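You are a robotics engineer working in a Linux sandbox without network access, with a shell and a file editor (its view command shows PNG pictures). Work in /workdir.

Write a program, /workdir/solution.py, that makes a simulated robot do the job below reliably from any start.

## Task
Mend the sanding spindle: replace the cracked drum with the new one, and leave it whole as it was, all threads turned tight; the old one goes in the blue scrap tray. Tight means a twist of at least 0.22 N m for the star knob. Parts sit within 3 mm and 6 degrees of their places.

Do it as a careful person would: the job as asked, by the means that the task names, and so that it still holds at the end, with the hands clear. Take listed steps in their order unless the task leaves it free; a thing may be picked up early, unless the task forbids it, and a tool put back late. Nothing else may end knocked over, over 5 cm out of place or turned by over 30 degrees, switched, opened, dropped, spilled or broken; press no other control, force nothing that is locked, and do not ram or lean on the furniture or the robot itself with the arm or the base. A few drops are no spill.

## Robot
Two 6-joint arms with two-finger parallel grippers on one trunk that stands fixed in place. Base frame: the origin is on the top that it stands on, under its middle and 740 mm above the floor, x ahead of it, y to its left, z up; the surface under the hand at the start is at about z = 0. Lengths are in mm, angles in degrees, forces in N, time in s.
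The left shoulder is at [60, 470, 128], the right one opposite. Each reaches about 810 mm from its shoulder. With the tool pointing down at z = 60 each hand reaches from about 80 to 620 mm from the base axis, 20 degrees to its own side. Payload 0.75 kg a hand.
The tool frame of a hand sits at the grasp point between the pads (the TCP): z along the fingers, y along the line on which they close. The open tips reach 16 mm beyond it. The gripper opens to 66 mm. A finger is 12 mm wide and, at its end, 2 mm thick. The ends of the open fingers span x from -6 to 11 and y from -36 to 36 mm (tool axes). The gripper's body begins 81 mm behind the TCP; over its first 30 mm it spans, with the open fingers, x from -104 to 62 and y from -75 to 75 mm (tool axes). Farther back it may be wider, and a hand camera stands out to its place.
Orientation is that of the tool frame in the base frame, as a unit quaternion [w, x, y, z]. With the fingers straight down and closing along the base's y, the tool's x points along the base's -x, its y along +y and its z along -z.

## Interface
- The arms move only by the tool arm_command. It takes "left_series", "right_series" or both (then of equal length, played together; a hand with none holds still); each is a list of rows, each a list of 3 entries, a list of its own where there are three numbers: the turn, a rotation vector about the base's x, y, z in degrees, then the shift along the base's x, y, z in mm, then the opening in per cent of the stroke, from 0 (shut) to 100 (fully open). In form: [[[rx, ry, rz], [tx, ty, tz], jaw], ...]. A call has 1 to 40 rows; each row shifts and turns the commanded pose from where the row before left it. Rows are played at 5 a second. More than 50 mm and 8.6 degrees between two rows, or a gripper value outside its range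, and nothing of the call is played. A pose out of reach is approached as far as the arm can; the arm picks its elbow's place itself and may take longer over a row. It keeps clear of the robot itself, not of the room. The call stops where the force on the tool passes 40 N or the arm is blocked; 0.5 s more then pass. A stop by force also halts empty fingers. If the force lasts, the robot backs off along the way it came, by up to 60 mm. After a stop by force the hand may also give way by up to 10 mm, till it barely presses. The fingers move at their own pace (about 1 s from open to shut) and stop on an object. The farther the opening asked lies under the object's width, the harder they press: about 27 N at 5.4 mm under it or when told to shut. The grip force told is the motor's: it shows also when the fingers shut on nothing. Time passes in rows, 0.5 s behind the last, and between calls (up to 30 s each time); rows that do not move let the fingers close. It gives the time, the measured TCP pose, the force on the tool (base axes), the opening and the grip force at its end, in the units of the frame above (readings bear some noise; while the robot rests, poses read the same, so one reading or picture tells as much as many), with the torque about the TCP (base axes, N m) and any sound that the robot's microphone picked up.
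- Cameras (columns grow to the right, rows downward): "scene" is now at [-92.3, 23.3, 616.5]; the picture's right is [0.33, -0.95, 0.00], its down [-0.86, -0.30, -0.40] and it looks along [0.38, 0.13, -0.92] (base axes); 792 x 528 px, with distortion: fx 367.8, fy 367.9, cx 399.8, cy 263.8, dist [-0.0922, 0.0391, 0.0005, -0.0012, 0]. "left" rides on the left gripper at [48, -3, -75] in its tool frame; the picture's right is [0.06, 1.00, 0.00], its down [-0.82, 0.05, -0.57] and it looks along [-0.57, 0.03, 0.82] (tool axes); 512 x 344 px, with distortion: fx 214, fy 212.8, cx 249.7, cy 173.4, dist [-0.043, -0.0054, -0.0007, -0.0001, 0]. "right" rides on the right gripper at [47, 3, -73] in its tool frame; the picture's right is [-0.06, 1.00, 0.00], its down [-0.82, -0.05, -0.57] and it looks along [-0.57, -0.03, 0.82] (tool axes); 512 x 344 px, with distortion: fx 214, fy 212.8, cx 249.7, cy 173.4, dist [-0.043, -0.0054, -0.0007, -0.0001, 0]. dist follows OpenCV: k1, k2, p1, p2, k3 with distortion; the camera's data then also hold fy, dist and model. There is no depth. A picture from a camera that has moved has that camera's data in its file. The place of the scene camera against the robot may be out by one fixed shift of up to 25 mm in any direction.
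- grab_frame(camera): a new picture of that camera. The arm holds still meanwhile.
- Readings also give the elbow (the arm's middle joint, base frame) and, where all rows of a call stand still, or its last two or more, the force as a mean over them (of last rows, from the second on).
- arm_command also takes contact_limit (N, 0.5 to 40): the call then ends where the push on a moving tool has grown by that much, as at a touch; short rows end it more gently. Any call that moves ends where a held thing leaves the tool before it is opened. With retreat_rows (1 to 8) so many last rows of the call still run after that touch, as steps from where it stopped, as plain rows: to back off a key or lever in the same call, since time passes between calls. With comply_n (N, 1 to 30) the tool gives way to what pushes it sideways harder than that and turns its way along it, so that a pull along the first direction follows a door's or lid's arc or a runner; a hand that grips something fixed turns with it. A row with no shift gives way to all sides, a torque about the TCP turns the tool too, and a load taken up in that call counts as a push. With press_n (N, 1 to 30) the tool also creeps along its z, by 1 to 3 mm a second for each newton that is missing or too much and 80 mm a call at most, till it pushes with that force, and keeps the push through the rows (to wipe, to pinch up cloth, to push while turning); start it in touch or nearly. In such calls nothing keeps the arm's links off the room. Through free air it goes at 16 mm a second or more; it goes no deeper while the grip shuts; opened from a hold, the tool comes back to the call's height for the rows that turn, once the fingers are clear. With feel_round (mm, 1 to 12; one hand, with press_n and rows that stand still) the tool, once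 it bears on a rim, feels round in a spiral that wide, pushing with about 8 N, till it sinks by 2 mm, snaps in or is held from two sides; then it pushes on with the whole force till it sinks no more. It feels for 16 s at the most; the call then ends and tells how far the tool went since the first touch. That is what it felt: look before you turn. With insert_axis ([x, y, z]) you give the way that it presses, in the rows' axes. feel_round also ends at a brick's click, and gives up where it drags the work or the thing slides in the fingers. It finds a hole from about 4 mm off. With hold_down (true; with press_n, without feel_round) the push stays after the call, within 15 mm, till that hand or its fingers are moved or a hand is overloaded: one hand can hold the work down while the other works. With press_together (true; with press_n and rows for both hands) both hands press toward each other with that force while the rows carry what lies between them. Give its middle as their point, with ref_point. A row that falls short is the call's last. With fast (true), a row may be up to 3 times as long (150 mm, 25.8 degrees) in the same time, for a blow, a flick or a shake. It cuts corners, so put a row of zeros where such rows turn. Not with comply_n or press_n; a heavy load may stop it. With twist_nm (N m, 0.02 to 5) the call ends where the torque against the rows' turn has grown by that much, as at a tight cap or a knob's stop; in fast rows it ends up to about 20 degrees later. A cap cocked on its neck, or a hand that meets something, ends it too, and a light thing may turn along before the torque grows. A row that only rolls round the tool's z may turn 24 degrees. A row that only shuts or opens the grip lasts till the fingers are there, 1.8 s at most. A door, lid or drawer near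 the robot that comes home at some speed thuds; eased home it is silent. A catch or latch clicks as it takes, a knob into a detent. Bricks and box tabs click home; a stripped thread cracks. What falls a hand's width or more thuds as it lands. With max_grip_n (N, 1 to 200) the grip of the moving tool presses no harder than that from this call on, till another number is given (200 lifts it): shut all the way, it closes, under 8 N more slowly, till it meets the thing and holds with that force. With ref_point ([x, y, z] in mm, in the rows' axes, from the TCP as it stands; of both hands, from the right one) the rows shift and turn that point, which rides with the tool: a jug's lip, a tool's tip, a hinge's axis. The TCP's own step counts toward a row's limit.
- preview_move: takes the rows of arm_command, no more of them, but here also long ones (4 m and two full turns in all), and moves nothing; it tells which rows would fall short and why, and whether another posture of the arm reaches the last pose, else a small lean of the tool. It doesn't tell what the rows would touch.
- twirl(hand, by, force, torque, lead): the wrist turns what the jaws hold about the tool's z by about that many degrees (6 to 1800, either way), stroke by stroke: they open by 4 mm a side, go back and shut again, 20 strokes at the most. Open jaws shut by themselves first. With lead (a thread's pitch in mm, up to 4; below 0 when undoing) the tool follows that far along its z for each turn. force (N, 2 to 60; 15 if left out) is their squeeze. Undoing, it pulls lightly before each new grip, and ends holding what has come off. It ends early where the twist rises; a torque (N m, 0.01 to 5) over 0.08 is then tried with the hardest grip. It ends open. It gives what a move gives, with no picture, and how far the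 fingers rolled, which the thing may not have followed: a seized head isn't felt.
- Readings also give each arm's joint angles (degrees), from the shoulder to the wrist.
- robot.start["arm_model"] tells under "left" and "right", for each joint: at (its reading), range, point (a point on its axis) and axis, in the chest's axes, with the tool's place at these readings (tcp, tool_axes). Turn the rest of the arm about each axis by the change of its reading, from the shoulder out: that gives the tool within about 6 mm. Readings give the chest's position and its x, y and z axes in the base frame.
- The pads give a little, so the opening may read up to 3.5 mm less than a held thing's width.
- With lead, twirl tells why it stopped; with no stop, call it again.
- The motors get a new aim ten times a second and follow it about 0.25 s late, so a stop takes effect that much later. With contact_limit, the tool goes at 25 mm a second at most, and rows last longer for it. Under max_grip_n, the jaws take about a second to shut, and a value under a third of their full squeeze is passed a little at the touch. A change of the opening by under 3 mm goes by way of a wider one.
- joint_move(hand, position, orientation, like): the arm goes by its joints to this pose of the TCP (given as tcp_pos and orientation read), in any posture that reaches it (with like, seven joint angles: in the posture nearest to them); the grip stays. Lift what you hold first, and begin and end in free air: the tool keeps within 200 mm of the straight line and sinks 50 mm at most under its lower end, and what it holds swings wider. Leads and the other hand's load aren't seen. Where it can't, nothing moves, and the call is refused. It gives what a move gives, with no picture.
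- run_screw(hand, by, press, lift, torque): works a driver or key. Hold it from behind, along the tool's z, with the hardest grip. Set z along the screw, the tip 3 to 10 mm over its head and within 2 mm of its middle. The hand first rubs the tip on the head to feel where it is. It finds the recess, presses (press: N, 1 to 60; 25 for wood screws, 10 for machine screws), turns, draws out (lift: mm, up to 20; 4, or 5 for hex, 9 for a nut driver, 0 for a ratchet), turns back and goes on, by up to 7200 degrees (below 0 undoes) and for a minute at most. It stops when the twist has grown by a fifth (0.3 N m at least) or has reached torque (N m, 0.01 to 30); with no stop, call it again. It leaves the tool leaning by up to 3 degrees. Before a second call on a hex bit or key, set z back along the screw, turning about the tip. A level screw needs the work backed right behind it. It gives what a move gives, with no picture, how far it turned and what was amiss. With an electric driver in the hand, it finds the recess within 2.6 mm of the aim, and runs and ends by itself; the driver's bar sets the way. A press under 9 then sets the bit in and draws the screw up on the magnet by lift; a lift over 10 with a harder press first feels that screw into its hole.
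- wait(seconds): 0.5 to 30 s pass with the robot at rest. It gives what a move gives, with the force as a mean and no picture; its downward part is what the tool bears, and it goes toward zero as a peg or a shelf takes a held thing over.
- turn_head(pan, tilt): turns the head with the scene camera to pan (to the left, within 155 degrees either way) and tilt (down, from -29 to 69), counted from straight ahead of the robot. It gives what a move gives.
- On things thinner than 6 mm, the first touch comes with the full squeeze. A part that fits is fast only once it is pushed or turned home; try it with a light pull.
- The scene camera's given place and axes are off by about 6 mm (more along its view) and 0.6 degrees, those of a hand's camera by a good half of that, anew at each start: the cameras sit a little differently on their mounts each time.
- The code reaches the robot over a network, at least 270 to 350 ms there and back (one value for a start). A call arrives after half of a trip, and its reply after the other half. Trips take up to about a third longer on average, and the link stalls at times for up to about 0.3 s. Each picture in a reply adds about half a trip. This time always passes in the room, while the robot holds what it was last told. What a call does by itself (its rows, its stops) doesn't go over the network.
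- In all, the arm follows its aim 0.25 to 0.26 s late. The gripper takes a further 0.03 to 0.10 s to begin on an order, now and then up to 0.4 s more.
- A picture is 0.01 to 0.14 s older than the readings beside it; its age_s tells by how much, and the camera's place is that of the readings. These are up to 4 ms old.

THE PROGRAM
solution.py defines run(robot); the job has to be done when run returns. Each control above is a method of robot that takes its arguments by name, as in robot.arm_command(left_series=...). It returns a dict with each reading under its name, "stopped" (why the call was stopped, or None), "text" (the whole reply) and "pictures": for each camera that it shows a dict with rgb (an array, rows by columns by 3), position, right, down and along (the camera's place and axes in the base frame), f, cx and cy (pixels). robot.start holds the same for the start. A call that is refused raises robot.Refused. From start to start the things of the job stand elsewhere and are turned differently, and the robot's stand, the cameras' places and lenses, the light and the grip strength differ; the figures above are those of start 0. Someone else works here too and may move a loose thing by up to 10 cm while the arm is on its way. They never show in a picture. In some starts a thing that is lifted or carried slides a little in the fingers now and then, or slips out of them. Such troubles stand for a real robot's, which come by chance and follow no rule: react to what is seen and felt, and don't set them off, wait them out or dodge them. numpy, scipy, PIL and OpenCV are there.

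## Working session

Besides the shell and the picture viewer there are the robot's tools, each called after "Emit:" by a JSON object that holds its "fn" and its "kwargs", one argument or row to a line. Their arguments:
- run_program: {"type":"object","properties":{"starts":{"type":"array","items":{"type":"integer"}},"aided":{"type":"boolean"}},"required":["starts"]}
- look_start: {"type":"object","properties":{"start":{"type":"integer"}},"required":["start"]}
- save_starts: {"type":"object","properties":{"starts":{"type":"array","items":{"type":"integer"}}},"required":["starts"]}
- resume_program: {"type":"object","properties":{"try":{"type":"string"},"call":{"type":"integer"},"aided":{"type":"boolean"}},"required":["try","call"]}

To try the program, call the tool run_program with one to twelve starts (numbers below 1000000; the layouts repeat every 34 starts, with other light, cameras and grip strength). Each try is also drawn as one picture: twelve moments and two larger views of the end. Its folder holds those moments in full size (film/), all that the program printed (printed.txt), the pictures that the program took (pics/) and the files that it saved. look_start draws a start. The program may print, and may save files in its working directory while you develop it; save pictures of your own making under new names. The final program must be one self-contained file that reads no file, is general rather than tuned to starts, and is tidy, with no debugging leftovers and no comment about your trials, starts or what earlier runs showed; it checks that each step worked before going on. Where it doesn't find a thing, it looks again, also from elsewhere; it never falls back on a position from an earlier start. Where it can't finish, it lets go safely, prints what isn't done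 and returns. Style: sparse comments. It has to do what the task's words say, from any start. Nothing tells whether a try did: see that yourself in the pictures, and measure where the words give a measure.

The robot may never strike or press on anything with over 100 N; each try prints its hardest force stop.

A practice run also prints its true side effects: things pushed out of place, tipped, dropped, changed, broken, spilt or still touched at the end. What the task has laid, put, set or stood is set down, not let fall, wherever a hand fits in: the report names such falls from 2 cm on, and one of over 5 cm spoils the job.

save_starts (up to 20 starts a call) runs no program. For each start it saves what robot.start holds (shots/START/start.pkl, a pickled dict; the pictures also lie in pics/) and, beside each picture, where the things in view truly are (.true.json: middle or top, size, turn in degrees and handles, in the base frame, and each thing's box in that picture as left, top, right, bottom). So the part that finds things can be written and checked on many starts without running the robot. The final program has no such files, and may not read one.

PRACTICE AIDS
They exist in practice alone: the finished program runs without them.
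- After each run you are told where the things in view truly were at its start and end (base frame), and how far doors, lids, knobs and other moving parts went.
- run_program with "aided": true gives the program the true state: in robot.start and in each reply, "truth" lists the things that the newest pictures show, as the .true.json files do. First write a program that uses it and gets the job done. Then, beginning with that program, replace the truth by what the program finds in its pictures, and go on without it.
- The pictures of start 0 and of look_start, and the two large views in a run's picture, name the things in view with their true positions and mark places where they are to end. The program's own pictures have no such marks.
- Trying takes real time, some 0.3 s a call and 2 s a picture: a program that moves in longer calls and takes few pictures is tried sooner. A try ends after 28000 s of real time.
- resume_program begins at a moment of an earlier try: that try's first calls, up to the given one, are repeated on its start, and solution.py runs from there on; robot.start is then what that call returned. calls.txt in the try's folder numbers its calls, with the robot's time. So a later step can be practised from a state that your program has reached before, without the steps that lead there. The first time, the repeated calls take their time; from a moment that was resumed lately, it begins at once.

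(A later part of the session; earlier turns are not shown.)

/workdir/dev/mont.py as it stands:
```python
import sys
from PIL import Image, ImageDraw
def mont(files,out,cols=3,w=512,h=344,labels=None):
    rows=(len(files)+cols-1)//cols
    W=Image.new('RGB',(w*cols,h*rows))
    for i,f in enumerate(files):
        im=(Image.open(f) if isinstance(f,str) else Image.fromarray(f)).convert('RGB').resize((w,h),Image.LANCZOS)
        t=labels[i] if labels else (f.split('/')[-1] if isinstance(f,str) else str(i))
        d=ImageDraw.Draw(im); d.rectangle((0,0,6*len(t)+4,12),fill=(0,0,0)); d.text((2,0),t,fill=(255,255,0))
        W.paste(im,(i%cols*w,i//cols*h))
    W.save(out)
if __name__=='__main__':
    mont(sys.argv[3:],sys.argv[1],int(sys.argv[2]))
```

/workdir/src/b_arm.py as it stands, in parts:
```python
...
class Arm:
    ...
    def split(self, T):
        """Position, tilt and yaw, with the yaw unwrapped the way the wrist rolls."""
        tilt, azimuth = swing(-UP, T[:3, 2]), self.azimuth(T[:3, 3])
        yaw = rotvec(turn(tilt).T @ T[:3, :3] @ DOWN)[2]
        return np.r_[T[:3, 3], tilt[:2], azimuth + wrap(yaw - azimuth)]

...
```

Emit:
{"fn": "run_program", "kwargs": {
  "starts": [102,103,104,105,106,107,108,109,110,111,112,113]
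}}

```text
start 102: the program ran to its end; ended at 724 s after 337 calls; force stops 0; side effects: none; picture: runs/021_start102/film.png
truly, at the start (base frame, mm): new drum middle [193.0, -207.0, 38.0], turned -36.0 degrees; sanding sleeve middle [180.0, -20.0, 61.0], turned -90.0 degrees; clamp washer middle [180.0, -20.0, 105.0], turned -90.0 degrees; star knob middle [180.0, -20.0, 123.0], turned -90.0 degrees; blue scrap tray top [120.0, 250.0, 4.0], turned -90.0 degrees; leaflet middle [401.0, -4.0, 133.0], turned -94.0 degrees; scrap tray middle [120.0, 250.0, 18.0], turned -90.0 degrees
truly, at the end (base frame, mm): sanding sleeve middle [180.0, -21.0, 61.0], turned -89.0 degrees; clamp washer middle [180.0, -20.0, 104.0], turned -80.0 degrees; star knob middle [180.0, -20.0, 123.0], turned -132.0 degrees; cracked drum middle [117.0, 248.0, 42.0], turned -94.0 degrees; blue scrap tray top [120.0, 250.0, 4.0], turned -90.0 degrees; scrap tray middle [120.0, 250.0, 18.0], turned -90.0 degrees; leaflet middle [401.0, -4.0, 133.0], turned -94.0 degrees
Done: new drum fitted, cracked drum in the tray, star knob tightened to 0.43 N m.

start 103: the program ran to its end; ended at 730 s after 334 calls; force stops 0; side effects: none; picture: runs/021_start103/film.png
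truly, at the start (base frame, mm): new drum middle [161.0, -137.0, 38.0], turned 55.0 degrees; sanding sleeve middle [180.0, -20.0, 61.0], turned -90.0 degrees; clamp washer middle [180.0, -20.0, 105.0], turned -90.0 degrees; star knob middle [180.0, -20.0, 123.0], turned -90.0 degrees; blue scrap tray top [120.0, 250.0, 4.0], turned -90.0 degrees; leaflet middle [403.0, -12.0, 133.0], turned -87.0 degrees; scrap tray middle [120.0, 250.0, 18.0], turned -90.0 degrees
truly, at the end (base frame, mm): sanding sleeve middle [180.0, -20.0, 61.0], turned -159.0 degrees; clamp washer middle [180.0, -20.0, 104.0], turned -90.0 degrees; star knob middle [180.0, -20.0, 123.0], turned -115.0 degrees; cracked drum middle [114.0, 251.0, 42.0], turned -100.0 degrees; blue scrap tray top [119.0, 252.0, 4.0], turned -90.0 degrees; scrap tray middle [119.0, 252.0, 18.0], turned -90.0 degrees; leaflet middle [403.0, -12.0, 133.0], turned -87.0 degrees
Done: new drum fitted, cracked drum in the tray, star knob tightened to 0.43 N m.

start 104: the program ran to its end; ended at 742 s after 337 calls; force stops 0; side effects: none; picture: runs/021_start104/film.png
truly, at the start (base frame, mm): new drum middle [22.0, -196.0, 38.0], turned -44.0 degrees; sanding sleeve middle [180.0, -20.0, 61.0], turned -90.0 degrees; clamp washer middle [180.0, -20.0, 105.0], turned -90.0 degrees; star knob middle [180.0, -20.0, 123.0], turned -90.0 degrees; blue scrap tray top [120.0, 250.0, 4.0], turned -90.0 degrees; leaflet middle [355.0, 66.0, 133.0], turned -88.0 degrees; scrap tray middle [120.0, 250.0, 18.0], turned -90.0 degrees
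truly, at the end (base frame, mm): sanding sleeve middle [180.0, -21.0, 61.0], turned -59.0 degrees; clamp washer middle [180.0, -20.0, 104.0], turned -89.0 degrees; star knob middle [180.0, -20.0, 123.0], turned -82.0 degrees; cracked drum middle [116.0, 250.0, 42.0], turned -104.0 degrees; blue scrap tray top [120.0, 252.0, 4.0], turned -90.0 degrees; scrap tray middle [120.0, 252.0, 18.0], turned -90.0 degrees; leaflet middle [355.0, 66.0, 133.0], turned -88.0 degrees
Done: new drum fitted, cracked drum in the tray, star knob tightened to 0.44 N m.

start 105: the program ran to its end; ended at 702 s after 335 calls; force stops 0; side effects: none; picture: runs/021_start105/film.png
truly, at the start (base frame, mm): new drum middle [190.0, -197.0, 38.0], turned 7.0 degrees; sanding sleeve middle [180.0, -20.0, 61.0], turned -90.0 degrees; clamp washer middle [180.0, -20.0, 105.0], turned -90.0 degrees; star knob middle [180.0, -20.0, 123.0], turned -90.0 degrees; blue scrap tray top [120.0, 250.0, 4.0], turned -90.0 degrees; leaflet middle [376.0, 73.0, 133.0], turned -87.0 degrees; scrap tray middle [120.0, 250.0, 18.0], turned -90.0 degrees
truly, at the end (base frame, mm): sanding sleeve middle [180.0, -21.0, 61.0], turned -87.0 degrees; clamp washer middle [180.0, -20.0, 104.0], turned -88.0 degrees; star knob middle [180.0, -20.0, 123.0], turned -146.0 degrees; cracked drum middle [117.0, 250.0, 42.0], turned -101.0 degrees; blue scrap tray top [120.0, 251.0, 4.0], turned -90.0 degrees; scrap tray middle [120.0, 251.0, 18.0], turned -90.0 degrees; leaflet middle [376.0, 73.0, 133.0], turned -87.0 degrees
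Done: new drum fitted, cracked drum in the tray, star knob tightened to 0.43 N m.

start 106: the program ran to its end; ended at 737 s after 338 calls; force stops 0; side effects: none; picture: runs/021_start106/film.png
truly, at the start (base frame, mm): new drum middle [95.0, -226.0, 38.0], turned -135.0 degrees; sanding sleeve middle [180.0, -20.0, 61.0], turned -90.0 degrees; clamp washer middle [180.0, -20.0, 105.0], turned -90.0 degrees; star knob middle [180.0, -20.0, 123.0], turned -90.0 degrees; blue scrap tray top [120.0, 250.0, 4.0], turned -90.0 degrees; leaflet middle [367.0, -41.0, 133.0], turned -85.0 degrees; scrap tray middle [120.0, 250.0, 18.0], turned -90.0 degrees
truly, at the end (base frame, mm): new drum middle [180.0, -20.0, 60.0], turned 115.0 degrees; sanding sleeve middle [180.0, -21.0, 61.0], turned -80.0 degrees; clamp washer middle [180.0, -20.0, 104.0], turned -150.0 degrees; star knob middle [180.0, -20.0, 123.0], turned -33.0 degrees; cracked drum middle [119.0, 249.0, 42.0], turned -100.0 degrees; blue scrap tray top [120.0, 251.0, 4.0], turned -90.0 degrees; scrap tray middle [120.0, 251.0, 18.0], turned -90.0 degrees; leaflet middle [367.0, -41.0, 133.0], turned -85.0 degrees
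Setback: the cracked drum slipped out of the fingers.
Done: new drum fitted, cracked drum in the tray, star knob tightened to 0.43 N m.

start 107: the program ran to its end; ended at 796 s after 356 calls; force stops 0; side effects: none; picture: runs/021_start107/film.png
truly, at the start (base frame, mm): new drum middle [159.0, -237.0, 38.0], turned 128.0 degrees; sanding sleeve middle [180.0, -20.0, 61.0], turned -90.0 degrees; clamp washer middle [180.0, -20.0, 105.0], turned -90.0 degrees; star knob middle [180.0, -20.0, 123.0], turned -90.0 degrees; blue scrap tray top [120.0, 250.0, 4.0], turned -90.0 degrees; leaflet middle [420.0, -102.0, 133.0], turned -90.0 degrees; scrap tray middle [120.0, 250.0, 18.0], turned -90.0 degrees
truly, at the end (base frame, mm): new drum middle [180.0, -20.0, 60.0], turned 12.0 degrees; sanding sleeve middle [180.0, -21.0, 61.0], turned -129.0 degrees; clamp washer middle [180.0, -20.0, 104.0], turned -152.0 degrees; star knob middle [180.0, -20.0, 123.0], turned -26.0 degrees; cracked drum middle [117.0, 250.0, 42.0], turned -99.0 degrees; blue scrap tray top [120.0, 251.0, 4.0], turned -90.0 degrees; scrap tray middle [120.0, 251.0, 18.0], turned -90.0 degrees; leaflet middle [420.0, -102.0, 133.0], turned -90.0 degrees
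Setback: the thread did not catch.
Done: new drum fitted, cracked drum in the tray, star knob tightened to 0.42 N m.

start 108: the program ran to its end; ended at 750 s after 332 calls; force stops 0; side effects: none; picture: runs/021_start108/film.png
truly, at the start (base frame, mm): new drum middle [246.0, -172.0, 38.0], turned 116.0 degrees; sanding sleeve middle [180.0, -20.0, 61.0], turned -90.0 degrees; clamp washer middle [180.0, -20.0, 105.0], turned -90.0 degrees; star knob middle [180.0, -20.0, 123.0], turned -90.0 degrees; blue scrap tray top [120.0, 250.0, 4.0], turned -90.0 degrees; leaflet middle [385.0, 106.0, 133.0], turned -97.0 degrees; scrap tray middle [120.0, 250.0, 18.0], turned -90.0 degrees
truly, at the end (base frame, mm): sanding sleeve middle [180.0, -21.0, 61.0], turned -87.0 degrees; clamp washer middle [180.0, -20.0, 104.0], turned -88.0 degrees; star knob middle [180.0, -20.0, 123.0], turned -96.0 degrees; cracked drum middle [122.0, 253.0, 42.0], turned -91.0 degrees; blue scrap tray top [120.0, 251.0, 4.0], turned -90.0 degrees; scrap tray middle [120.0, 251.0, 18.0], turned -90.0 degrees; leaflet middle [385.0, 106.0, 133.0], turned -97.0 degrees
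Done: new drum fitted, cracked drum in the tray, star knob tightened to 0.43 N m.

start 109: the program ran to its end; ended at 708 s after 338 calls; force stops 0; side effects: none; picture: runs/021_start109/film.png
truly, at the start (base frame, mm): new drum middle [132.0, -191.0, 38.0], turned 136.0 degrees; sanding sleeve middle [180.0, -20.0, 61.0], turned -90.0 degrees; clamp washer middle [180.0, -20.0, 105.0], turned -90.0 degrees; star knob middle [180.0, -20.0, 123.0], turned -90.0 degrees; blue scrap tray top [120.0, 250.0, 4.0], turned -90.0 degrees; leaflet middle [389.0, -6.0, 133.0], turned -84.0 degrees; scrap tray middle [120.0, 250.0, 18.0], turned -90.0 degrees
truly, at the end (base frame, mm): new drum middle [180.0, -20.0, 60.0], turned 56.0 degrees; sanding sleeve middle [180.0, -21.0, 61.0], turned -89.0 degrees; clamp washer middle [180.0, -20.0, 104.0], turned -118.0 degrees; star knob middle [180.0, -20.0, 123.0], turned -38.0 degrees; cracked drum middle [118.0, 249.0, 42.0], turned -104.0 degrees; blue scrap tray top [120.0, 250.0, 4.0], turned -90.0 degrees; scrap tray middle [120.0, 250.0, 18.0], turned -90.0 degrees; leaflet middle [389.0, -6.0, 133.0], turned -84.0 degrees
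Done: new drum fitted, cracked drum in the tray, star knob tightened to 0.45 N m.

start 110: the program ran to its end; ended at 702 s after 323 calls; force stops 0; side effects: none; picture: runs/021_start110/film.png
truly, at the start (base frame, mm): new drum middle [24.0, -227.0, 38.0], turned -144.0 degrees; sanding sleeve middle [180.0, -20.0, 61.0], turned -90.0 degrees; clamp washer middle [180.0, -20.0, 105.0], turned -90.0 degrees; star knob middle [180.0, -20.0, 123.0], turned -90.0 degrees; blue scrap tray top [120.0, 250.0, 4.0], turned -90.0 degrees; leaflet middle [359.0, -131.0, 133.0], turned -103.0 degrees; scrap tray middle [120.0, 250.0, 18.0], turned -90.0 degrees
truly, at the end (base frame, mm): sanding sleeve middle [180.0, -21.0, 61.0], turned -89.0 degrees; clamp washer middle [180.0, -20.0, 104.0], turned 40.0 degrees; star knob middle [180.0, -20.0, 123.0], turned -98.0 degrees; cracked drum middle [119.0, 250.0, 42.0], turned -103.0 degrees; blue scrap tray top [120.0, 251.0, 4.0], turned -90.0 degrees; scrap tray middle [120.0, 251.0, 18.0], turned -90.0 degrees; leaflet middle [359.0, -131.0, 133.0], turned -103.0 degrees
Setback: the clamp washer slipped out of the fingers.
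Done: new drum fitted, cracked drum in the tray, star knob tightened to 0.47 N m.

start 111: the program ran to its end; ended at 727 s after 333 calls; force stops 0; side effects: none; picture: runs/021_start111/film.png
truly, at the start (base frame, mm): new drum middle [158.0, -164.0, 38.0], turned 88.0 degrees; sanding sleeve middle [180.0, -20.0, 61.0], turned -90.0 degrees; clamp washer middle [180.0, -20.0, 105.0], turned -90.0 degrees; star knob middle [180.0, -20.0, 123.0], turned -90.0 degrees; blue scrap tray top [120.0, 250.0, 4.0], turned -90.0 degrees; leaflet middle [414.0, -5.0, 133.0], turned -87.0 degrees; scrap tray middle [120.0, 250.0, 18.0], turned -90.0 degrees
truly, at the end (base frame, mm): new drum middle [180.0, -20.0, 60.0], turned 8.0 degrees; sanding sleeve middle [180.0, -21.0, 61.0], turned -90.0 degrees; clamp washer middle [180.0, -20.0, 104.0], turned -99.0 degrees; star knob middle [180.0, -20.0, 123.0], turned -58.0 degrees; cracked drum middle [117.0, 245.0, 42.0], turned -141.0 degrees; blue scrap tray top [119.0, 250.0, 4.0], turned -90.0 degrees; scrap tray middle [119.0, 250.0, 18.0], turned -90.0 degrees; leaflet middle [414.0, -5.0, 133.0], turned -87.0 degrees
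Done: new drum fitted, cracked drum in the tray, star knob tightened to 0.47 N m.

start 112: the program ran to its end; ended at 749 s after 334 calls; force stops 0; side effects: none; picture: runs/021_start112/film.png
truly, at the start (base frame, mm): new drum middle [163.0, -209.0, 38.0], turned 152.0 degrees; sanding sleeve middle [180.0, -20.0, 61.0], turned -90.0 degrees; clamp washer middle [180.0, -20.0, 105.0], turned -90.0 degrees; star knob middle [180.0, -20.0, 123.0], turned -90.0 degrees; blue scrap tray top [120.0, 250.0, 4.0], turned -90.0 degrees; leaflet middle [405.0, -79.0, 133.0], turned -93.0 degrees; scrap tray middle [120.0, 250.0, 18.0], turned -90.0 degrees
truly, at the end (base frame, mm): new drum middle [180.0, -20.0, 60.0], turned 103.0 degrees; sanding sleeve middle [180.0, -20.0, 61.0], turned -29.0 degrees; clamp washer middle [180.0, -20.0, 104.0], turned -89.0 degrees; star knob middle [180.0, -20.0, 123.0], turned -134.0 degrees; cracked drum middle [118.0, 249.0, 42.0], turned -101.0 degrees; blue scrap tray top [120.0, 251.0, 4.0], turned -90.0 degrees; scrap tray middle [120.0, 251.0, 18.0], turned -90.0 degrees; leaflet middle [405.0, -79.0, 133.0], turned -93.0 degrees
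Done: new drum fitted, cracked drum in the tray, star knob tightened to 0.42 N m.

start 113: the program ran to its end; ended at 729 s after 338 calls; force stops 0; side effects: none; picture: runs/021_start113/film.png
truly, at the start (base frame, mm): new drum middle [279.0, -10.0, 38.0], turned 132.0 degrees; sanding sleeve middle [180.0, -20.0, 61.0], turned -90.0 degrees; clamp washer middle [180.0, -20.0, 105.0], turned -90.0 degrees; star knob middle [180.0, -20.0, 123.0], turned -90.0 degrees; blue scrap tray top [120.0, 250.0, 4.0], turned -90.0 degrees; leaflet middle [424.0, -4.0, 133.0], turned -91.0 degrees; scrap tray middle [120.0, 250.0, 18.0], turned -90.0 degrees
truly, at the end (base frame, mm): sanding sleeve middle [180.0, -21.0, 61.0], turned -89.0 degrees; clamp washer middle [180.0, -20.0, 104.0], turned -90.0 degrees; star knob middle [180.0, -20.0, 123.0], turned -151.0 degrees; cracked drum middle [117.0, 251.0, 42.0], turned -99.0 degrees; blue scrap tray top [120.0, 252.0, 4.0], turned -90.0 degrees; scrap tray middle [120.0, 252.0, 18.0], turned -90.0 degrees; leaflet middle [424.0, -4.0, 133.0], turned -91.0 degrees
Done: new drum fitted, cracked drum in the tray, star knob tightened to 0.43 N m.
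```

```bash
cd /workdir && cmp solution.py dev/final_021.py && echo same && ls runs | tail -13 && ls runs/021_start106 runs/021_start106/film && cat runs/021_start106/printed.txt && sed -n 100,150p runs/021_start106/calls.txt | cut -c1-150
```

```text
same
020_start99
021_start102
021_start103
021_start104
021_start105
021_start106
021_start107
021_start108
021_start109
021_start110
021_start111
021_start112
021_start113
runs/021_start106:
calls.txt
film
film.png
pics
printed.txt
solution.py

runs/021_start106/film:
00_0s.png
01_35s.png
02_58s.png
03_93s.png
04_133s.png
05_198s.png
06_249s.png
07_340s.png
08_474s.png
09_620s.png
10_692s.png
11_737s.png
Setback: the cracked drum slipped out of the fingers.
Done: new drum fitted, cracked drum in the tray, star knob tightened to 0.43 N m.
100 219.1 s arm_command
101 219.5 s grab_frame
102 221.4 s arm_command
103 222.8 s arm_command
104 224.6 s arm_command
105 226.4 s arm_command
106 228.0 s wait
107 229.5 s arm_command
108 231.8 s arm_command
109 232.2 s grab_frame
110 237.8 s arm_command
111 241.4 s arm_command
112 241.9 s grab_frame
113 242.7 s preview_move
114 248.6 s arm_command
115 248.9 s grab_frame
116 253.7 s arm_command
117 254.0 s grab_frame
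118 255.7 s arm_command
119 257.4 s arm_command
120 259.1 s arm_command
121 260.8 s arm_command
122 262.5 s arm_command
123 264.5 s arm_command
124 268.0 s arm_command
125 269.7 s wait
126 271.6 s arm_command
127 273.8 s arm_command
128 274.2 s grab_frame
129 275.1 s preview_move
130 281.0 s arm_command
131 281.3 s grab_frame
132 286.0 s arm_command
133 286.4 s grab_frame
134 288.0 s arm_command
135 289.7 s arm_command
136 291.4 s arm_command
137 293.0 s arm_command
138 294.6 s arm_command
139 296.1 s arm_command
140 299.3 s arm_command
141 299.6 s grab_frame
142 301.4 s turn_head
143 301.7 s grab_frame
144 302.4 s preview_move
145 306.5 s arm_command
146 306.9 s grab_frame
147 308.7 s arm_command
148 310.2 s arm_command
149 312.0 s arm_command
150 313.7 s arm_command
```

View /workdir/runs/021_start106/film.png

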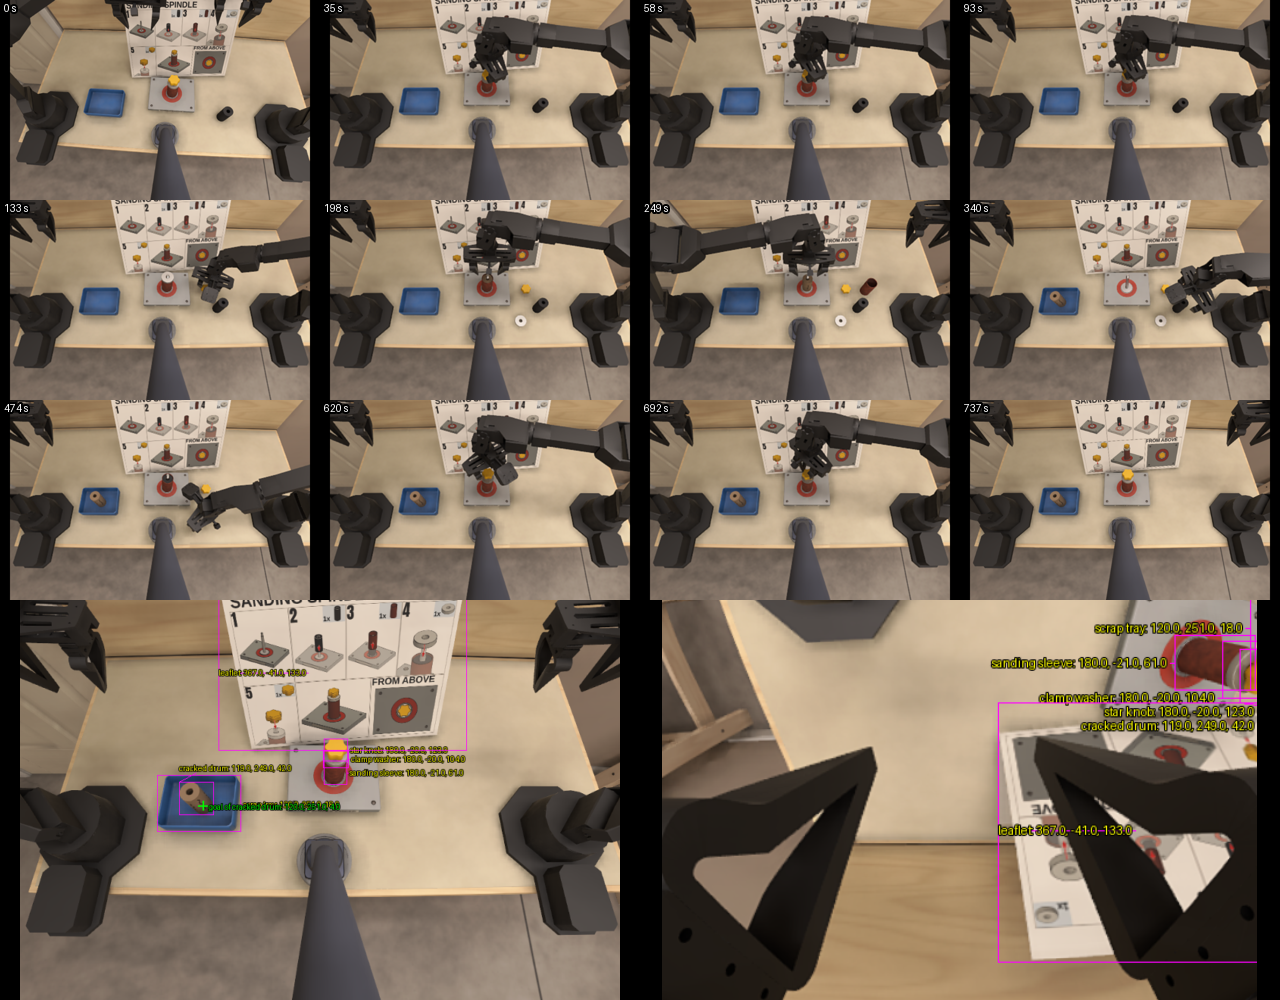

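```bash
cd /workdir && cat > dev/fp.py <<'E'
import sys,glob,os
sys.path.insert(0,'/workdir/dev')
from mont import mont
def pics(run):
    d=f'/workdir/runs/{run}'
    calls=[l.split() for l in open(d+'/calls.txt') if l.split() and l.split()[0].isdigit()]
    g=[(int(c[0]),c[1]) for c in calls if c[3]=='grab_frame']
    p=sorted(f for f in glob.glob(d+'/pics/*.png') if not os.path.basename(f).startswith('000_'))
    return {i:(f,t) for (i,t),f in zip(g[::-1],p[::-1])}
if __name__=='__main__':
    files,names=[],[]
    for a in sys.argv[1:]:
        run,lo,hi=a.split(':'); P=pics(run)
        for i in sorted(P):
            if int(lo)<=i<=int(hi): files.append(P[i][0]); names.append(f'{run[-3:]} {i} {P[i][1]}s')
    mont(files,'/tmp/m.png',4,384,258,names)
E
awk '$1>=250 && $1<=315{printf "%s:%s:%s ",$1,$2,substr($4,1,4)}' runs/021_start107/calls.txt; echo; python3 dev/fp.py 021_start106:115:133 021_start107:275:312
```

```text
250:517.2:grab 251:522.8:arm_ 252:523.1:grab 253:527.9:arm_ 254:529.5:arm_ 255:531.2:arm_ 256:532.5:arm_ 257:534.0:arm_ 258:535.7:arm_ 259:536.1:grab 260:536.8:prev 261:541.5:arm_ 262:541.9:grab 263:547.0:arm_ 264:547.4:grab 265:552.2:arm_ 266:552.7:grab 267:554.7:arm_ 268:556.3:arm_ 269:558.1:wait 270:559.4:arm_ 271:560.9:arm_ 272:562.5:wait 273:563.7:arm_ 274:568.0:arm_ 275:569.0:arm_ 276:570.7:arm_ 277:572.4:arm_ 278:572.8:grab 279:573.6:prev 280:582.5:arm_ 281:582.9:grab 282:587.9:arm_ 283:588.3:grab 284:593.2:arm_ 285:593.6:grab 286:598.5:arm_ 287:599.1:grab 288:603.9:arm_ 289:604.3:grab 290:609.2:arm_ 291:609.6:grab 292:614.5:arm_ 293:614.9:grab 294:616.7:arm_ 295:618.5:arm_ 296:620.2:wait 297:621.4:arm_ 298:625.5:arm_ 299:626.6:arm_ 300:628.3:arm_ 301:629.6:arm_ 302:631.2:arm_ 303:632.7:arm_ 304:637.4:arm_ 305:637.9:grab 306:639.2:arm_ 307:639.6:grab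 308:645.7:arm_ 309:646.2:grab 310:650.9:arm_ 311:651.3:grab 312:659.5:arm_ 313:660.6:arm_ 314:661.7:arm_ 315:666.8:arm_ 
```

View /tmp/m.png

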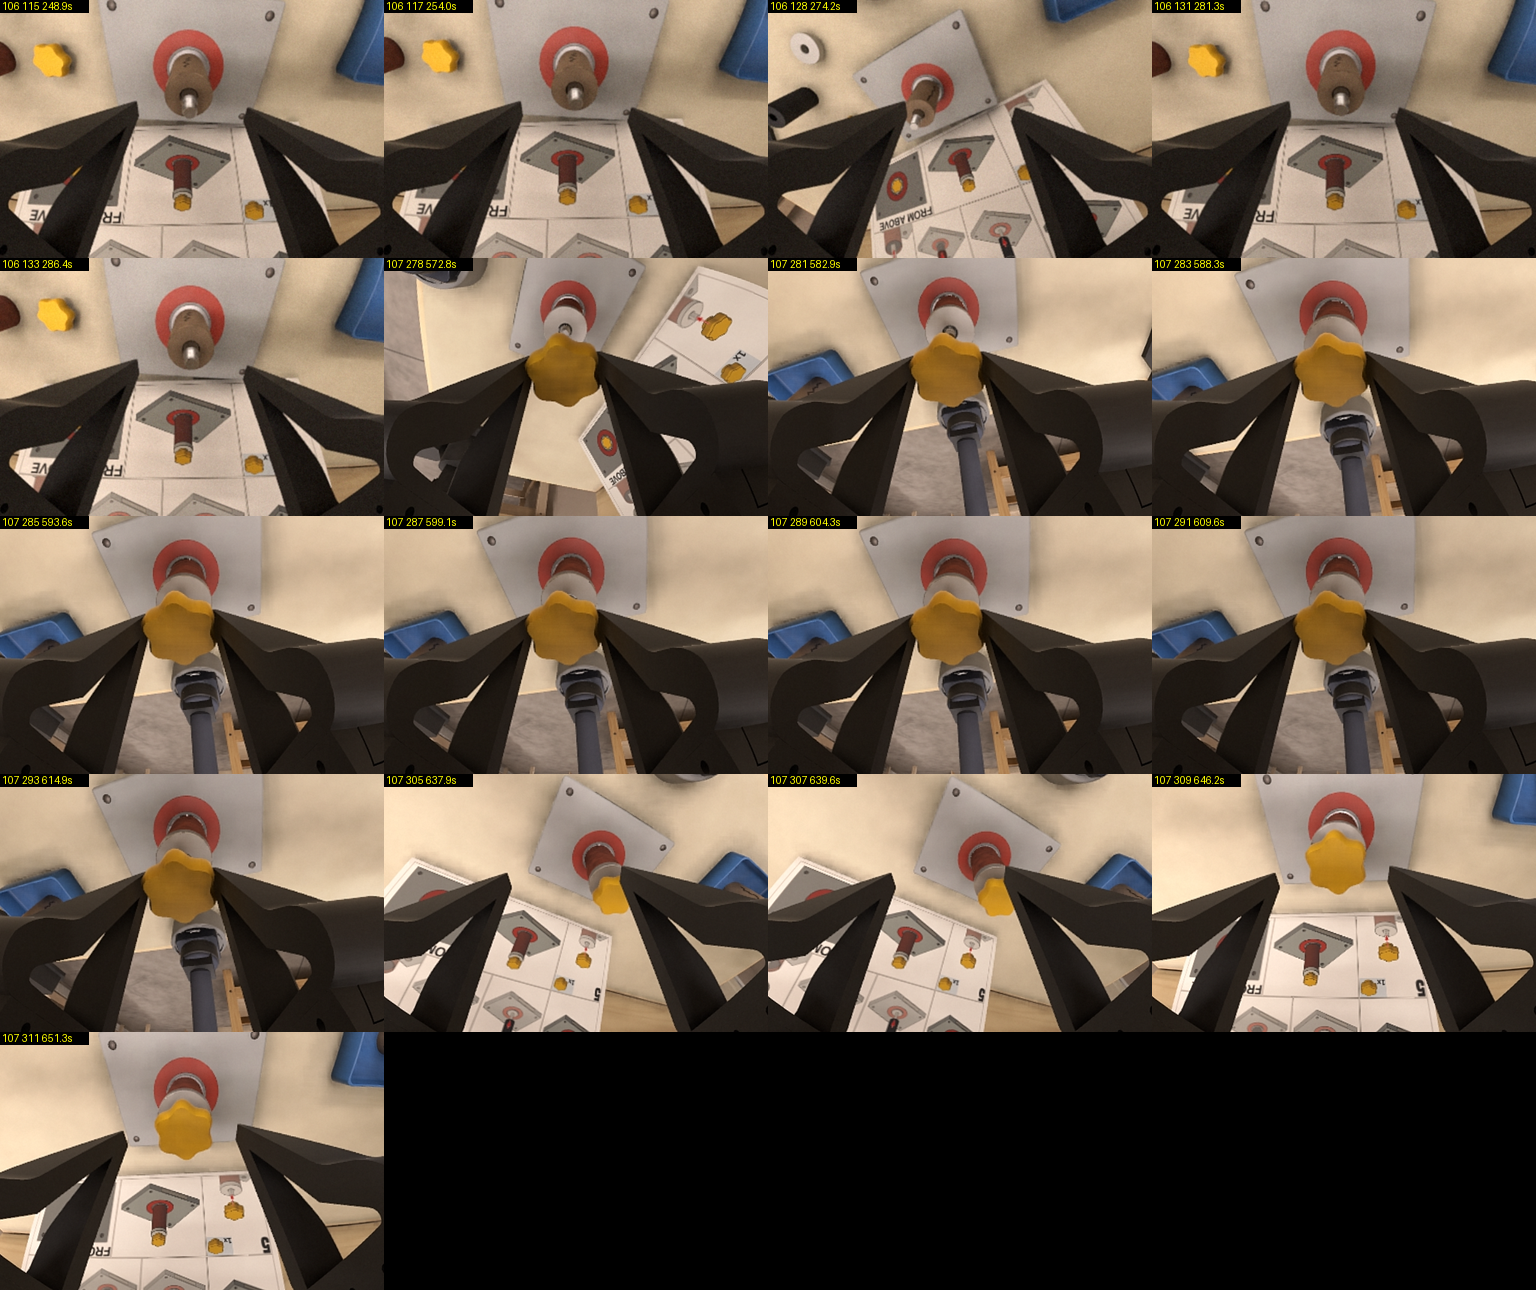

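Emit:
{"fn": "run_program", "kwargs": {
  "starts": [114,115,116,117,118,119,120,121,122,123,124]
}}

```text
start 114: the program ran to its end; ended at 759 s after 344 calls; force stops 0; side effects: none; picture: runs/022_start114/film.png
truly, at the start (base frame, mm): new drum middle [40.0, -108.0, 38.0], turned -50.0 degrees; sanding sleeve middle [180.0, -70.0, 61.0], turned -90.0 degrees; clamp washer middle [180.0, -70.0, 105.0], turned -90.0 degrees; star knob middle [180.0, -70.0, 123.0], turned -90.0 degrees; blue scrap tray top [120.0, 200.0, 4.0], turned -90.0 degrees; leaflet middle [368.0, -71.0, 133.0], turned -96.0 degrees; scrap tray middle [120.0, 200.0, 18.0], turned -90.0 degrees
truly, at the end (base frame, mm): new drum middle [180.0, -69.0, 60.0], turned 12.0 degrees; sanding sleeve middle [180.0, -70.0, 61.0], turned 110.0 degrees; clamp washer middle [180.0, -70.0, 104.0], turned -110.0 degrees; star knob middle [180.0, -70.0, 123.0], turned 133.0 degrees; cracked drum middle [117.0, 195.0, 42.0], turned 179.0 degrees; blue scrap tray top [119.0, 200.0, 4.0], turned -90.0 degrees; scrap tray middle [119.0, 200.0, 18.0], turned -90.0 degrees; leaflet middle [368.0, -71.0, 133.0], turned -96.0 degrees
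Done: new drum fitted, cracked drum in the tray, star knob tightened to 0.42 N m.

start 115: the program ran to its end; ended at 716 s after 329 calls; force stops 0; side effects: none; picture: runs/022_start115/film.png
truly, at the start (base frame, mm): new drum middle [140.0, -350.0, 38.0], turned 51.0 degrees; sanding sleeve middle [180.0, -20.0, 61.0], turned -90.0 degrees; clamp washer middle [180.0, -20.0, 105.0], turned -90.0 degrees; star knob middle [180.0, -20.0, 123.0], turned -90.0 degrees; blue scrap tray top [120.0, 250.0, 4.0], turned -90.0 degrees; leaflet middle [353.0, -96.0, 133.0], turned -94.0 degrees; scrap tray middle [120.0, 250.0, 18.0], turned -90.0 degrees
truly, at the end (base frame, mm): new drum middle [180.0, -19.0, 60.0], turned -12.0 degrees; sanding sleeve middle [180.0, -20.0, 61.0], turned -89.0 degrees; clamp washer middle [180.0, -20.0, 104.0], turned -92.0 degrees; star knob middle [180.0, -20.0, 123.0], turned -78.0 degrees; cracked drum middle [123.0, 251.0, 42.0], turned -101.0 degrees; blue scrap tray top [120.0, 250.0, 4.0], turned -90.0 degrees; scrap tray middle [120.0, 250.0, 18.0], turned -90.0 degrees; leaflet middle [353.0, -96.0, 133.0], turned -94.0 degrees
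Done: new drum fitted, cracked drum in the tray, star knob tightened to 0.48 N m.

start 116: the program ran to its end; ended at 752 s after 351 calls; force stops 0; side effects: none; picture: runs/022_start116/film.png
truly, at the start (base frame, mm): new drum middle [239.0, -167.0, 38.0], turned -31.0 degrees; sanding sleeve middle [180.0, -20.0, 61.0], turned -90.0 degrees; clamp washer middle [180.0, -20.0, 105.0], turned -90.0 degrees; star knob middle [180.0, -20.0, 123.0], turned -90.0 degrees; blue scrap tray top [120.0, 250.0, 4.0], turned -90.0 degrees; leaflet middle [398.0, -52.0, 133.0], turned -95.0 degrees; scrap tray middle [120.0, 250.0, 18.0], turned -90.0 degrees
truly, at the end (base frame, mm): new drum middle [180.0, -20.0, 60.0], turned -140.0 degrees; sanding sleeve middle [180.0, -20.0, 61.0], turned -111.0 degrees; clamp washer middle [180.0, -20.0, 104.0], turned -90.0 degrees; star knob middle [180.0, -20.0, 123.0], turned -147.0 degrees; cracked drum middle [119.0, 250.0, 42.0], turned -103.0 degrees; blue scrap tray top [120.0, 250.0, 4.0], turned -90.0 degrees; scrap tray middle [120.0, 250.0, 18.0], turned -90.0 degrees; leaflet middle [398.0, -52.0, 133.0], turned -95.0 degrees
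Done: new drum fitted, cracked drum in the tray, star knob tightened to 0.48 N m.

start 117: the program ran to its end; ended at 695 s after 327 calls; force stops 0; side effects: none; picture: runs/022_start117/film.png
truly, at the start (base frame, mm): new drum middle [223.0, -206.0, 38.0], turned 116.0 degrees; sanding sleeve middle [180.0, -20.0, 61.0], turned -90.0 degrees; clamp washer middle [180.0, -20.0, 105.0], turned -90.0 degrees; star knob middle [180.0, -20.0, 123.0], turned -90.0 degrees; blue scrap tray top [120.0, 250.0, 4.0], turned -90.0 degrees; leaflet middle [376.0, -54.0, 133.0], turned -91.0 degrees; scrap tray middle [120.0, 250.0, 18.0], turned -90.0 degrees
truly, at the end (base frame, mm): new drum middle [180.0, -20.0, 60.0], turned 33.0 degrees; sanding sleeve middle [181.0, -20.0, 61.0], turned -85.0 degrees; clamp washer middle [180.0, -20.0, 104.0], turned -99.0 degrees; star knob middle [180.0, -20.0, 123.0], turned -154.0 degrees; cracked drum middle [116.0, 248.0, 42.0], turned -99.0 degrees; blue scrap tray top [120.0, 250.0, 4.0], turned -90.0 degrees; scrap tray middle [120.0, 250.0, 18.0], turned -90.0 degrees; leaflet middle [376.0, -54.0, 133.0], turned -91.0 degrees
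Done: new drum fitted, cracked drum in the tray, star knob tightened to 0.47 N m.

start 118: the program ran to its end; ended at 840 s after 374 calls; force stops 0; side effects: none; picture: runs/022_start118/film.png
truly, at the start (base frame, mm): new drum middle [23.0, -139.0, 38.0], turned -120.0 degrees; sanding sleeve middle [180.0, -20.0, 61.0], turned -90.0 degrees; clamp washer middle [180.0, -20.0, 105.0], turned -90.0 degrees; star knob middle [180.0, -20.0, 123.0], turned -90.0 degrees; blue scrap tray top [120.0, 250.0, 4.0], turned -90.0 degrees; leaflet middle [391.0, 88.0, 133.0], turned -89.0 degrees; scrap tray middle [120.0, 250.0, 18.0], turned -90.0 degrees
truly, at the end (base frame, mm): new drum middle [180.0, -20.0, 60.0], turned -106.0 degrees; sanding sleeve middle [180.0, -20.0, 61.0], turned -88.0 degrees; clamp washer middle [180.0, -20.0, 104.0], turned -75.0 degrees; star knob middle [180.0, -20.0, 123.0], turned -88.0 degrees; cracked drum middle [121.0, 252.0, 42.0], turned -105.0 degrees; blue scrap tray top [120.0, 251.0, 4.0], turned -90.0 degrees; scrap tray middle [120.0, 251.0, 18.0], turned -90.0 degrees; leaflet middle [391.0, 88.0, 133.0], turned -89.0 degrees
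Setback: the clamp washer is no longer where it was.
Done: new drum fitted, cracked drum in the tray, star knob tightened to 0.47 N m.

start 119: the program ran to its end; ended at 735 s after 338 calls; force stops 0; side effects: none; picture: runs/022_start119/film.png
truly, at the start (base frame, mm): new drum middle [153.0, -160.0, 38.0], turned -142.0 degrees; sanding sleeve middle [180.0, -20.0, 61.0], turned -90.0 degrees; clamp washer middle [180.0, -20.0, 105.0], turned -90.0 degrees; star knob middle [180.0, -20.0, 123.0], turned -90.0 degrees; blue scrap tray top [120.0, 250.0, 4.0], turned -90.0 degrees; leaflet middle [365.0, -70.0, 133.0], turned -88.0 degrees; scrap tray middle [120.0, 250.0, 18.0], turned -90.0 degrees
truly, at the end (base frame, mm): new drum middle [180.0, -20.0, 60.0], turned -163.0 degrees; sanding sleeve middle [180.0, -21.0, 61.0], turned -88.0 degrees; clamp washer middle [180.0, -20.0, 104.0], turned -78.0 degrees; star knob middle [180.0, -20.0, 123.0], turned -98.0 degrees; cracked drum middle [118.0, 251.0, 42.0], turned -98.0 degrees; blue scrap tray top [119.0, 251.0, 4.0], turned -90.0 degrees; scrap tray middle [119.0, 251.0, 18.0], turned -90.0 degrees; leaflet middle [365.0, -70.0, 133.0], turned -88.0 degrees
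Setback: the clamp washer slipped out of the fingers.
Done: new drum fitted, cracked drum in the tray, star knob tightened to 0.44 N m.

start 120: the program ran to its end; ended at 663 s after 319 calls; force stops 0; side effects: none; picture: runs/022_start120/film.png
truly, at the start (base frame, mm): new drum middle [-8.0, -305.0, 38.0], turned -179.0 degrees; sanding sleeve middle [180.0, -70.0, 61.0], turned -90.0 degrees; clamp washer middle [180.0, -70.0, 105.0], turned -90.0 degrees; star knob middle [180.0, -70.0, 123.0], turned -90.0 degrees; blue scrap tray top [120.0, 200.0, 4.0], turned -90.0 degrees; door lever middle [572.0, 711.0, 281.0], turned to -0.0 degrees (shut 0.0, open 40.0)
truly, at the end (base frame, mm): sanding sleeve middle [179.0, -71.0, 61.0], turned -89.0 degrees; clamp washer middle [180.0, -70.0, 104.0], turned -89.0 degrees; star knob middle [180.0, -70.0, 123.0], turned -102.0 degrees; cracked drum middle [123.0, 201.0, 42.0], turned 179.0 degrees; blue scrap tray top [120.0, 200.0, 4.0], turned -90.0 degrees; scrap tray middle [120.0, 200.0, 18.0], turned -90.0 degrees; leaflet middle [385.0, 18.0, 133.0], turned -85.0 degrees
truly, parts that move: door lever turns from 0 (shut) to 40 (open) degrees: -0 at the start, -0 to -0 on the way, -0 at the end
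Done: new drum fitted, cracked drum in the tray, star knob tightened to 0.46 N m.

start 121: the program ran to its end; ended at 716 s after 333 calls; force stops 0; side effects: none; picture: runs/022_start121/film.png
truly, at the start (base frame, mm): new drum middle [74.0, -289.0, 38.0], turned 173.0 degrees; sanding sleeve middle [180.0, -20.0, 61.0], turned -90.0 degrees; clamp washer middle [180.0, -20.0, 105.0], turned -90.0 degrees; star knob middle [180.0, -20.0, 123.0], turned -90.0 degrees; blue scrap tray top [120.0, 250.0, 4.0], turned -90.0 degrees; leaflet middle [378.0, 59.0, 133.0], turned -80.0 degrees; scrap tray middle [120.0, 250.0, 18.0], turned -90.0 degrees
truly, at the end (base frame, mm): sanding sleeve middle [180.0, -21.0, 61.0], turned -88.0 degrees; clamp washer middle [180.0, -20.0, 104.0], turned -90.0 degrees; star knob middle [180.0, -20.0, 123.0], turned -99.0 degrees; cracked drum middle [115.0, 246.0, 42.0], turned -148.0 degrees; scrap tray middle [120.0, 250.0, 18.0], turned -90.0 degrees; leaflet middle [378.0, 59.0, 133.0], turned -80.0 degrees
Done: new drum fitted, cracked drum in the tray, star knob tightened to 0.43 N m.

start 122: the program ran to its end; ended at 697 s after 322 calls; force stops 0; side effects: none; picture: runs/022_start122/film.png
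truly, at the start (base frame, mm): new drum middle [119.0, -314.0, 38.0], turned 18.0 degrees; sanding sleeve middle [180.0, -70.0, 61.0], turned -90.0 degrees; clamp washer middle [180.0, -70.0, 105.0], turned -90.0 degrees; star knob middle [180.0, -70.0, 123.0], turned -90.0 degrees; blue scrap tray top [120.0, 200.0, 4.0], turned -90.0 degrees; leaflet middle [385.0, -121.0, 133.0], turned -89.0 degrees
truly, at the end (base frame, mm): sanding sleeve middle [180.0, -70.0, 61.0], turned -80.0 degrees; clamp washer middle [180.0, -70.0, 104.0], turned -90.0 degrees; star knob middle [180.0, -70.0, 123.0], turned -91.0 degrees; cracked drum middle [113.0, 195.0, 42.0], turned -157.0 degrees; blue scrap tray top [120.0, 200.0, 4.0], turned -90.0 degrees; scrap tray middle [120.0, 200.0, 18.0], turned -90.0 degrees; leaflet middle [385.0, -121.0, 133.0], turned -89.0 degrees
Done: new drum fitted, cracked drum in the tray, star knob tightened to 0.43 N m.

start 123: the program ran to its end; ended at 685 s after 320 calls; force stops 0; side effects: none; picture: runs/022_start123/film.png
truly, at the start (base frame, mm): new drum middle [11.0, -93.0, 38.0], turned 139.0 degrees; sanding sleeve middle [180.0, -70.0, 61.0], turned -90.0 degrees; clamp washer middle [180.0, -70.0, 105.0], turned -90.0 degrees; star knob middle [180.0, -70.0, 123.0], turned -90.0 degrees; blue scrap tray top [120.0, 200.0, 4.0], turned -90.0 degrees; leaflet middle [379.0, -125.0, 133.0], turned -101.0 degrees; scrap tray middle [120.0, 200.0, 18.0], turned -90.0 degrees
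truly, at the end (base frame, mm): new drum middle [180.0, -70.0, 60.0], turned -162.0 degrees; sanding sleeve middle [180.0, -70.0, 61.0], turned -89.0 degrees; clamp washer middle [180.0, -70.0, 104.0], turned -60.0 degrees; star knob middle [180.0, -70.0, 123.0], turned -115.0 degrees; cracked drum middle [119.0, 198.0, 42.0], turned 175.0 degrees; blue scrap tray top [120.0, 199.0, 4.0], turned -90.0 degrees; scrap tray middle [120.0, 199.0, 18.0], turned -90.0 degrees; leaflet middle [379.0, -125.0, 133.0], turned -101.0 degrees
Done: new drum fitted, cracked drum in the tray, star knob tightened to 0.49 N m.

start 124: the program ran to its end; ended at 729 s after 335 calls; force stops 0; side effects: none; picture: runs/022_start124/film.png
truly, at the start (base frame, mm): new drum middle [161.0, -270.0, 38.0], turned 106.0 degrees; sanding sleeve middle [180.0, -20.0, 61.0], turned -90.0 degrees; clamp washer middle [180.0, -20.0, 105.0], turned -90.0 degrees; star knob middle [180.0, -20.0, 123.0], turned -90.0 degrees; blue scrap tray top [120.0, 250.0, 4.0], turned -90.0 degrees; leaflet middle [358.0, 9.0, 133.0], turned -86.0 degrees; scrap tray middle [120.0, 250.0, 18.0], turned -90.0 degrees
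truly, at the end (base frame, mm): new drum middle [180.0, -20.0, 60.0], turned -31.0 degrees; sanding sleeve middle [180.0, -20.0, 61.0], turned -59.0 degrees; clamp washer middle [180.0, -20.0, 104.0], turned -79.0 degrees; star knob middle [180.0, -20.0, 123.0], turned -68.0 degrees; cracked drum middle [115.0, 250.0, 42.0], turned -100.0 degrees; blue scrap tray top [120.0, 251.0, 4.0], turned -90.0 degrees; scrap tray middle [120.0, 251.0, 18.0], turned -90.0 degrees; leaflet middle [358.0, 9.0, 133.0], turned -86.0 degrees
Done: new drum fitted, cracked drum in the tray, star knob tightened to 0.43 N m.
```

```bash
cd /workdir && cmp solution.py dev/final_021.py && echo same && ls runs | tail -3
```

```text
same
022_start122
022_start123
022_start124
```

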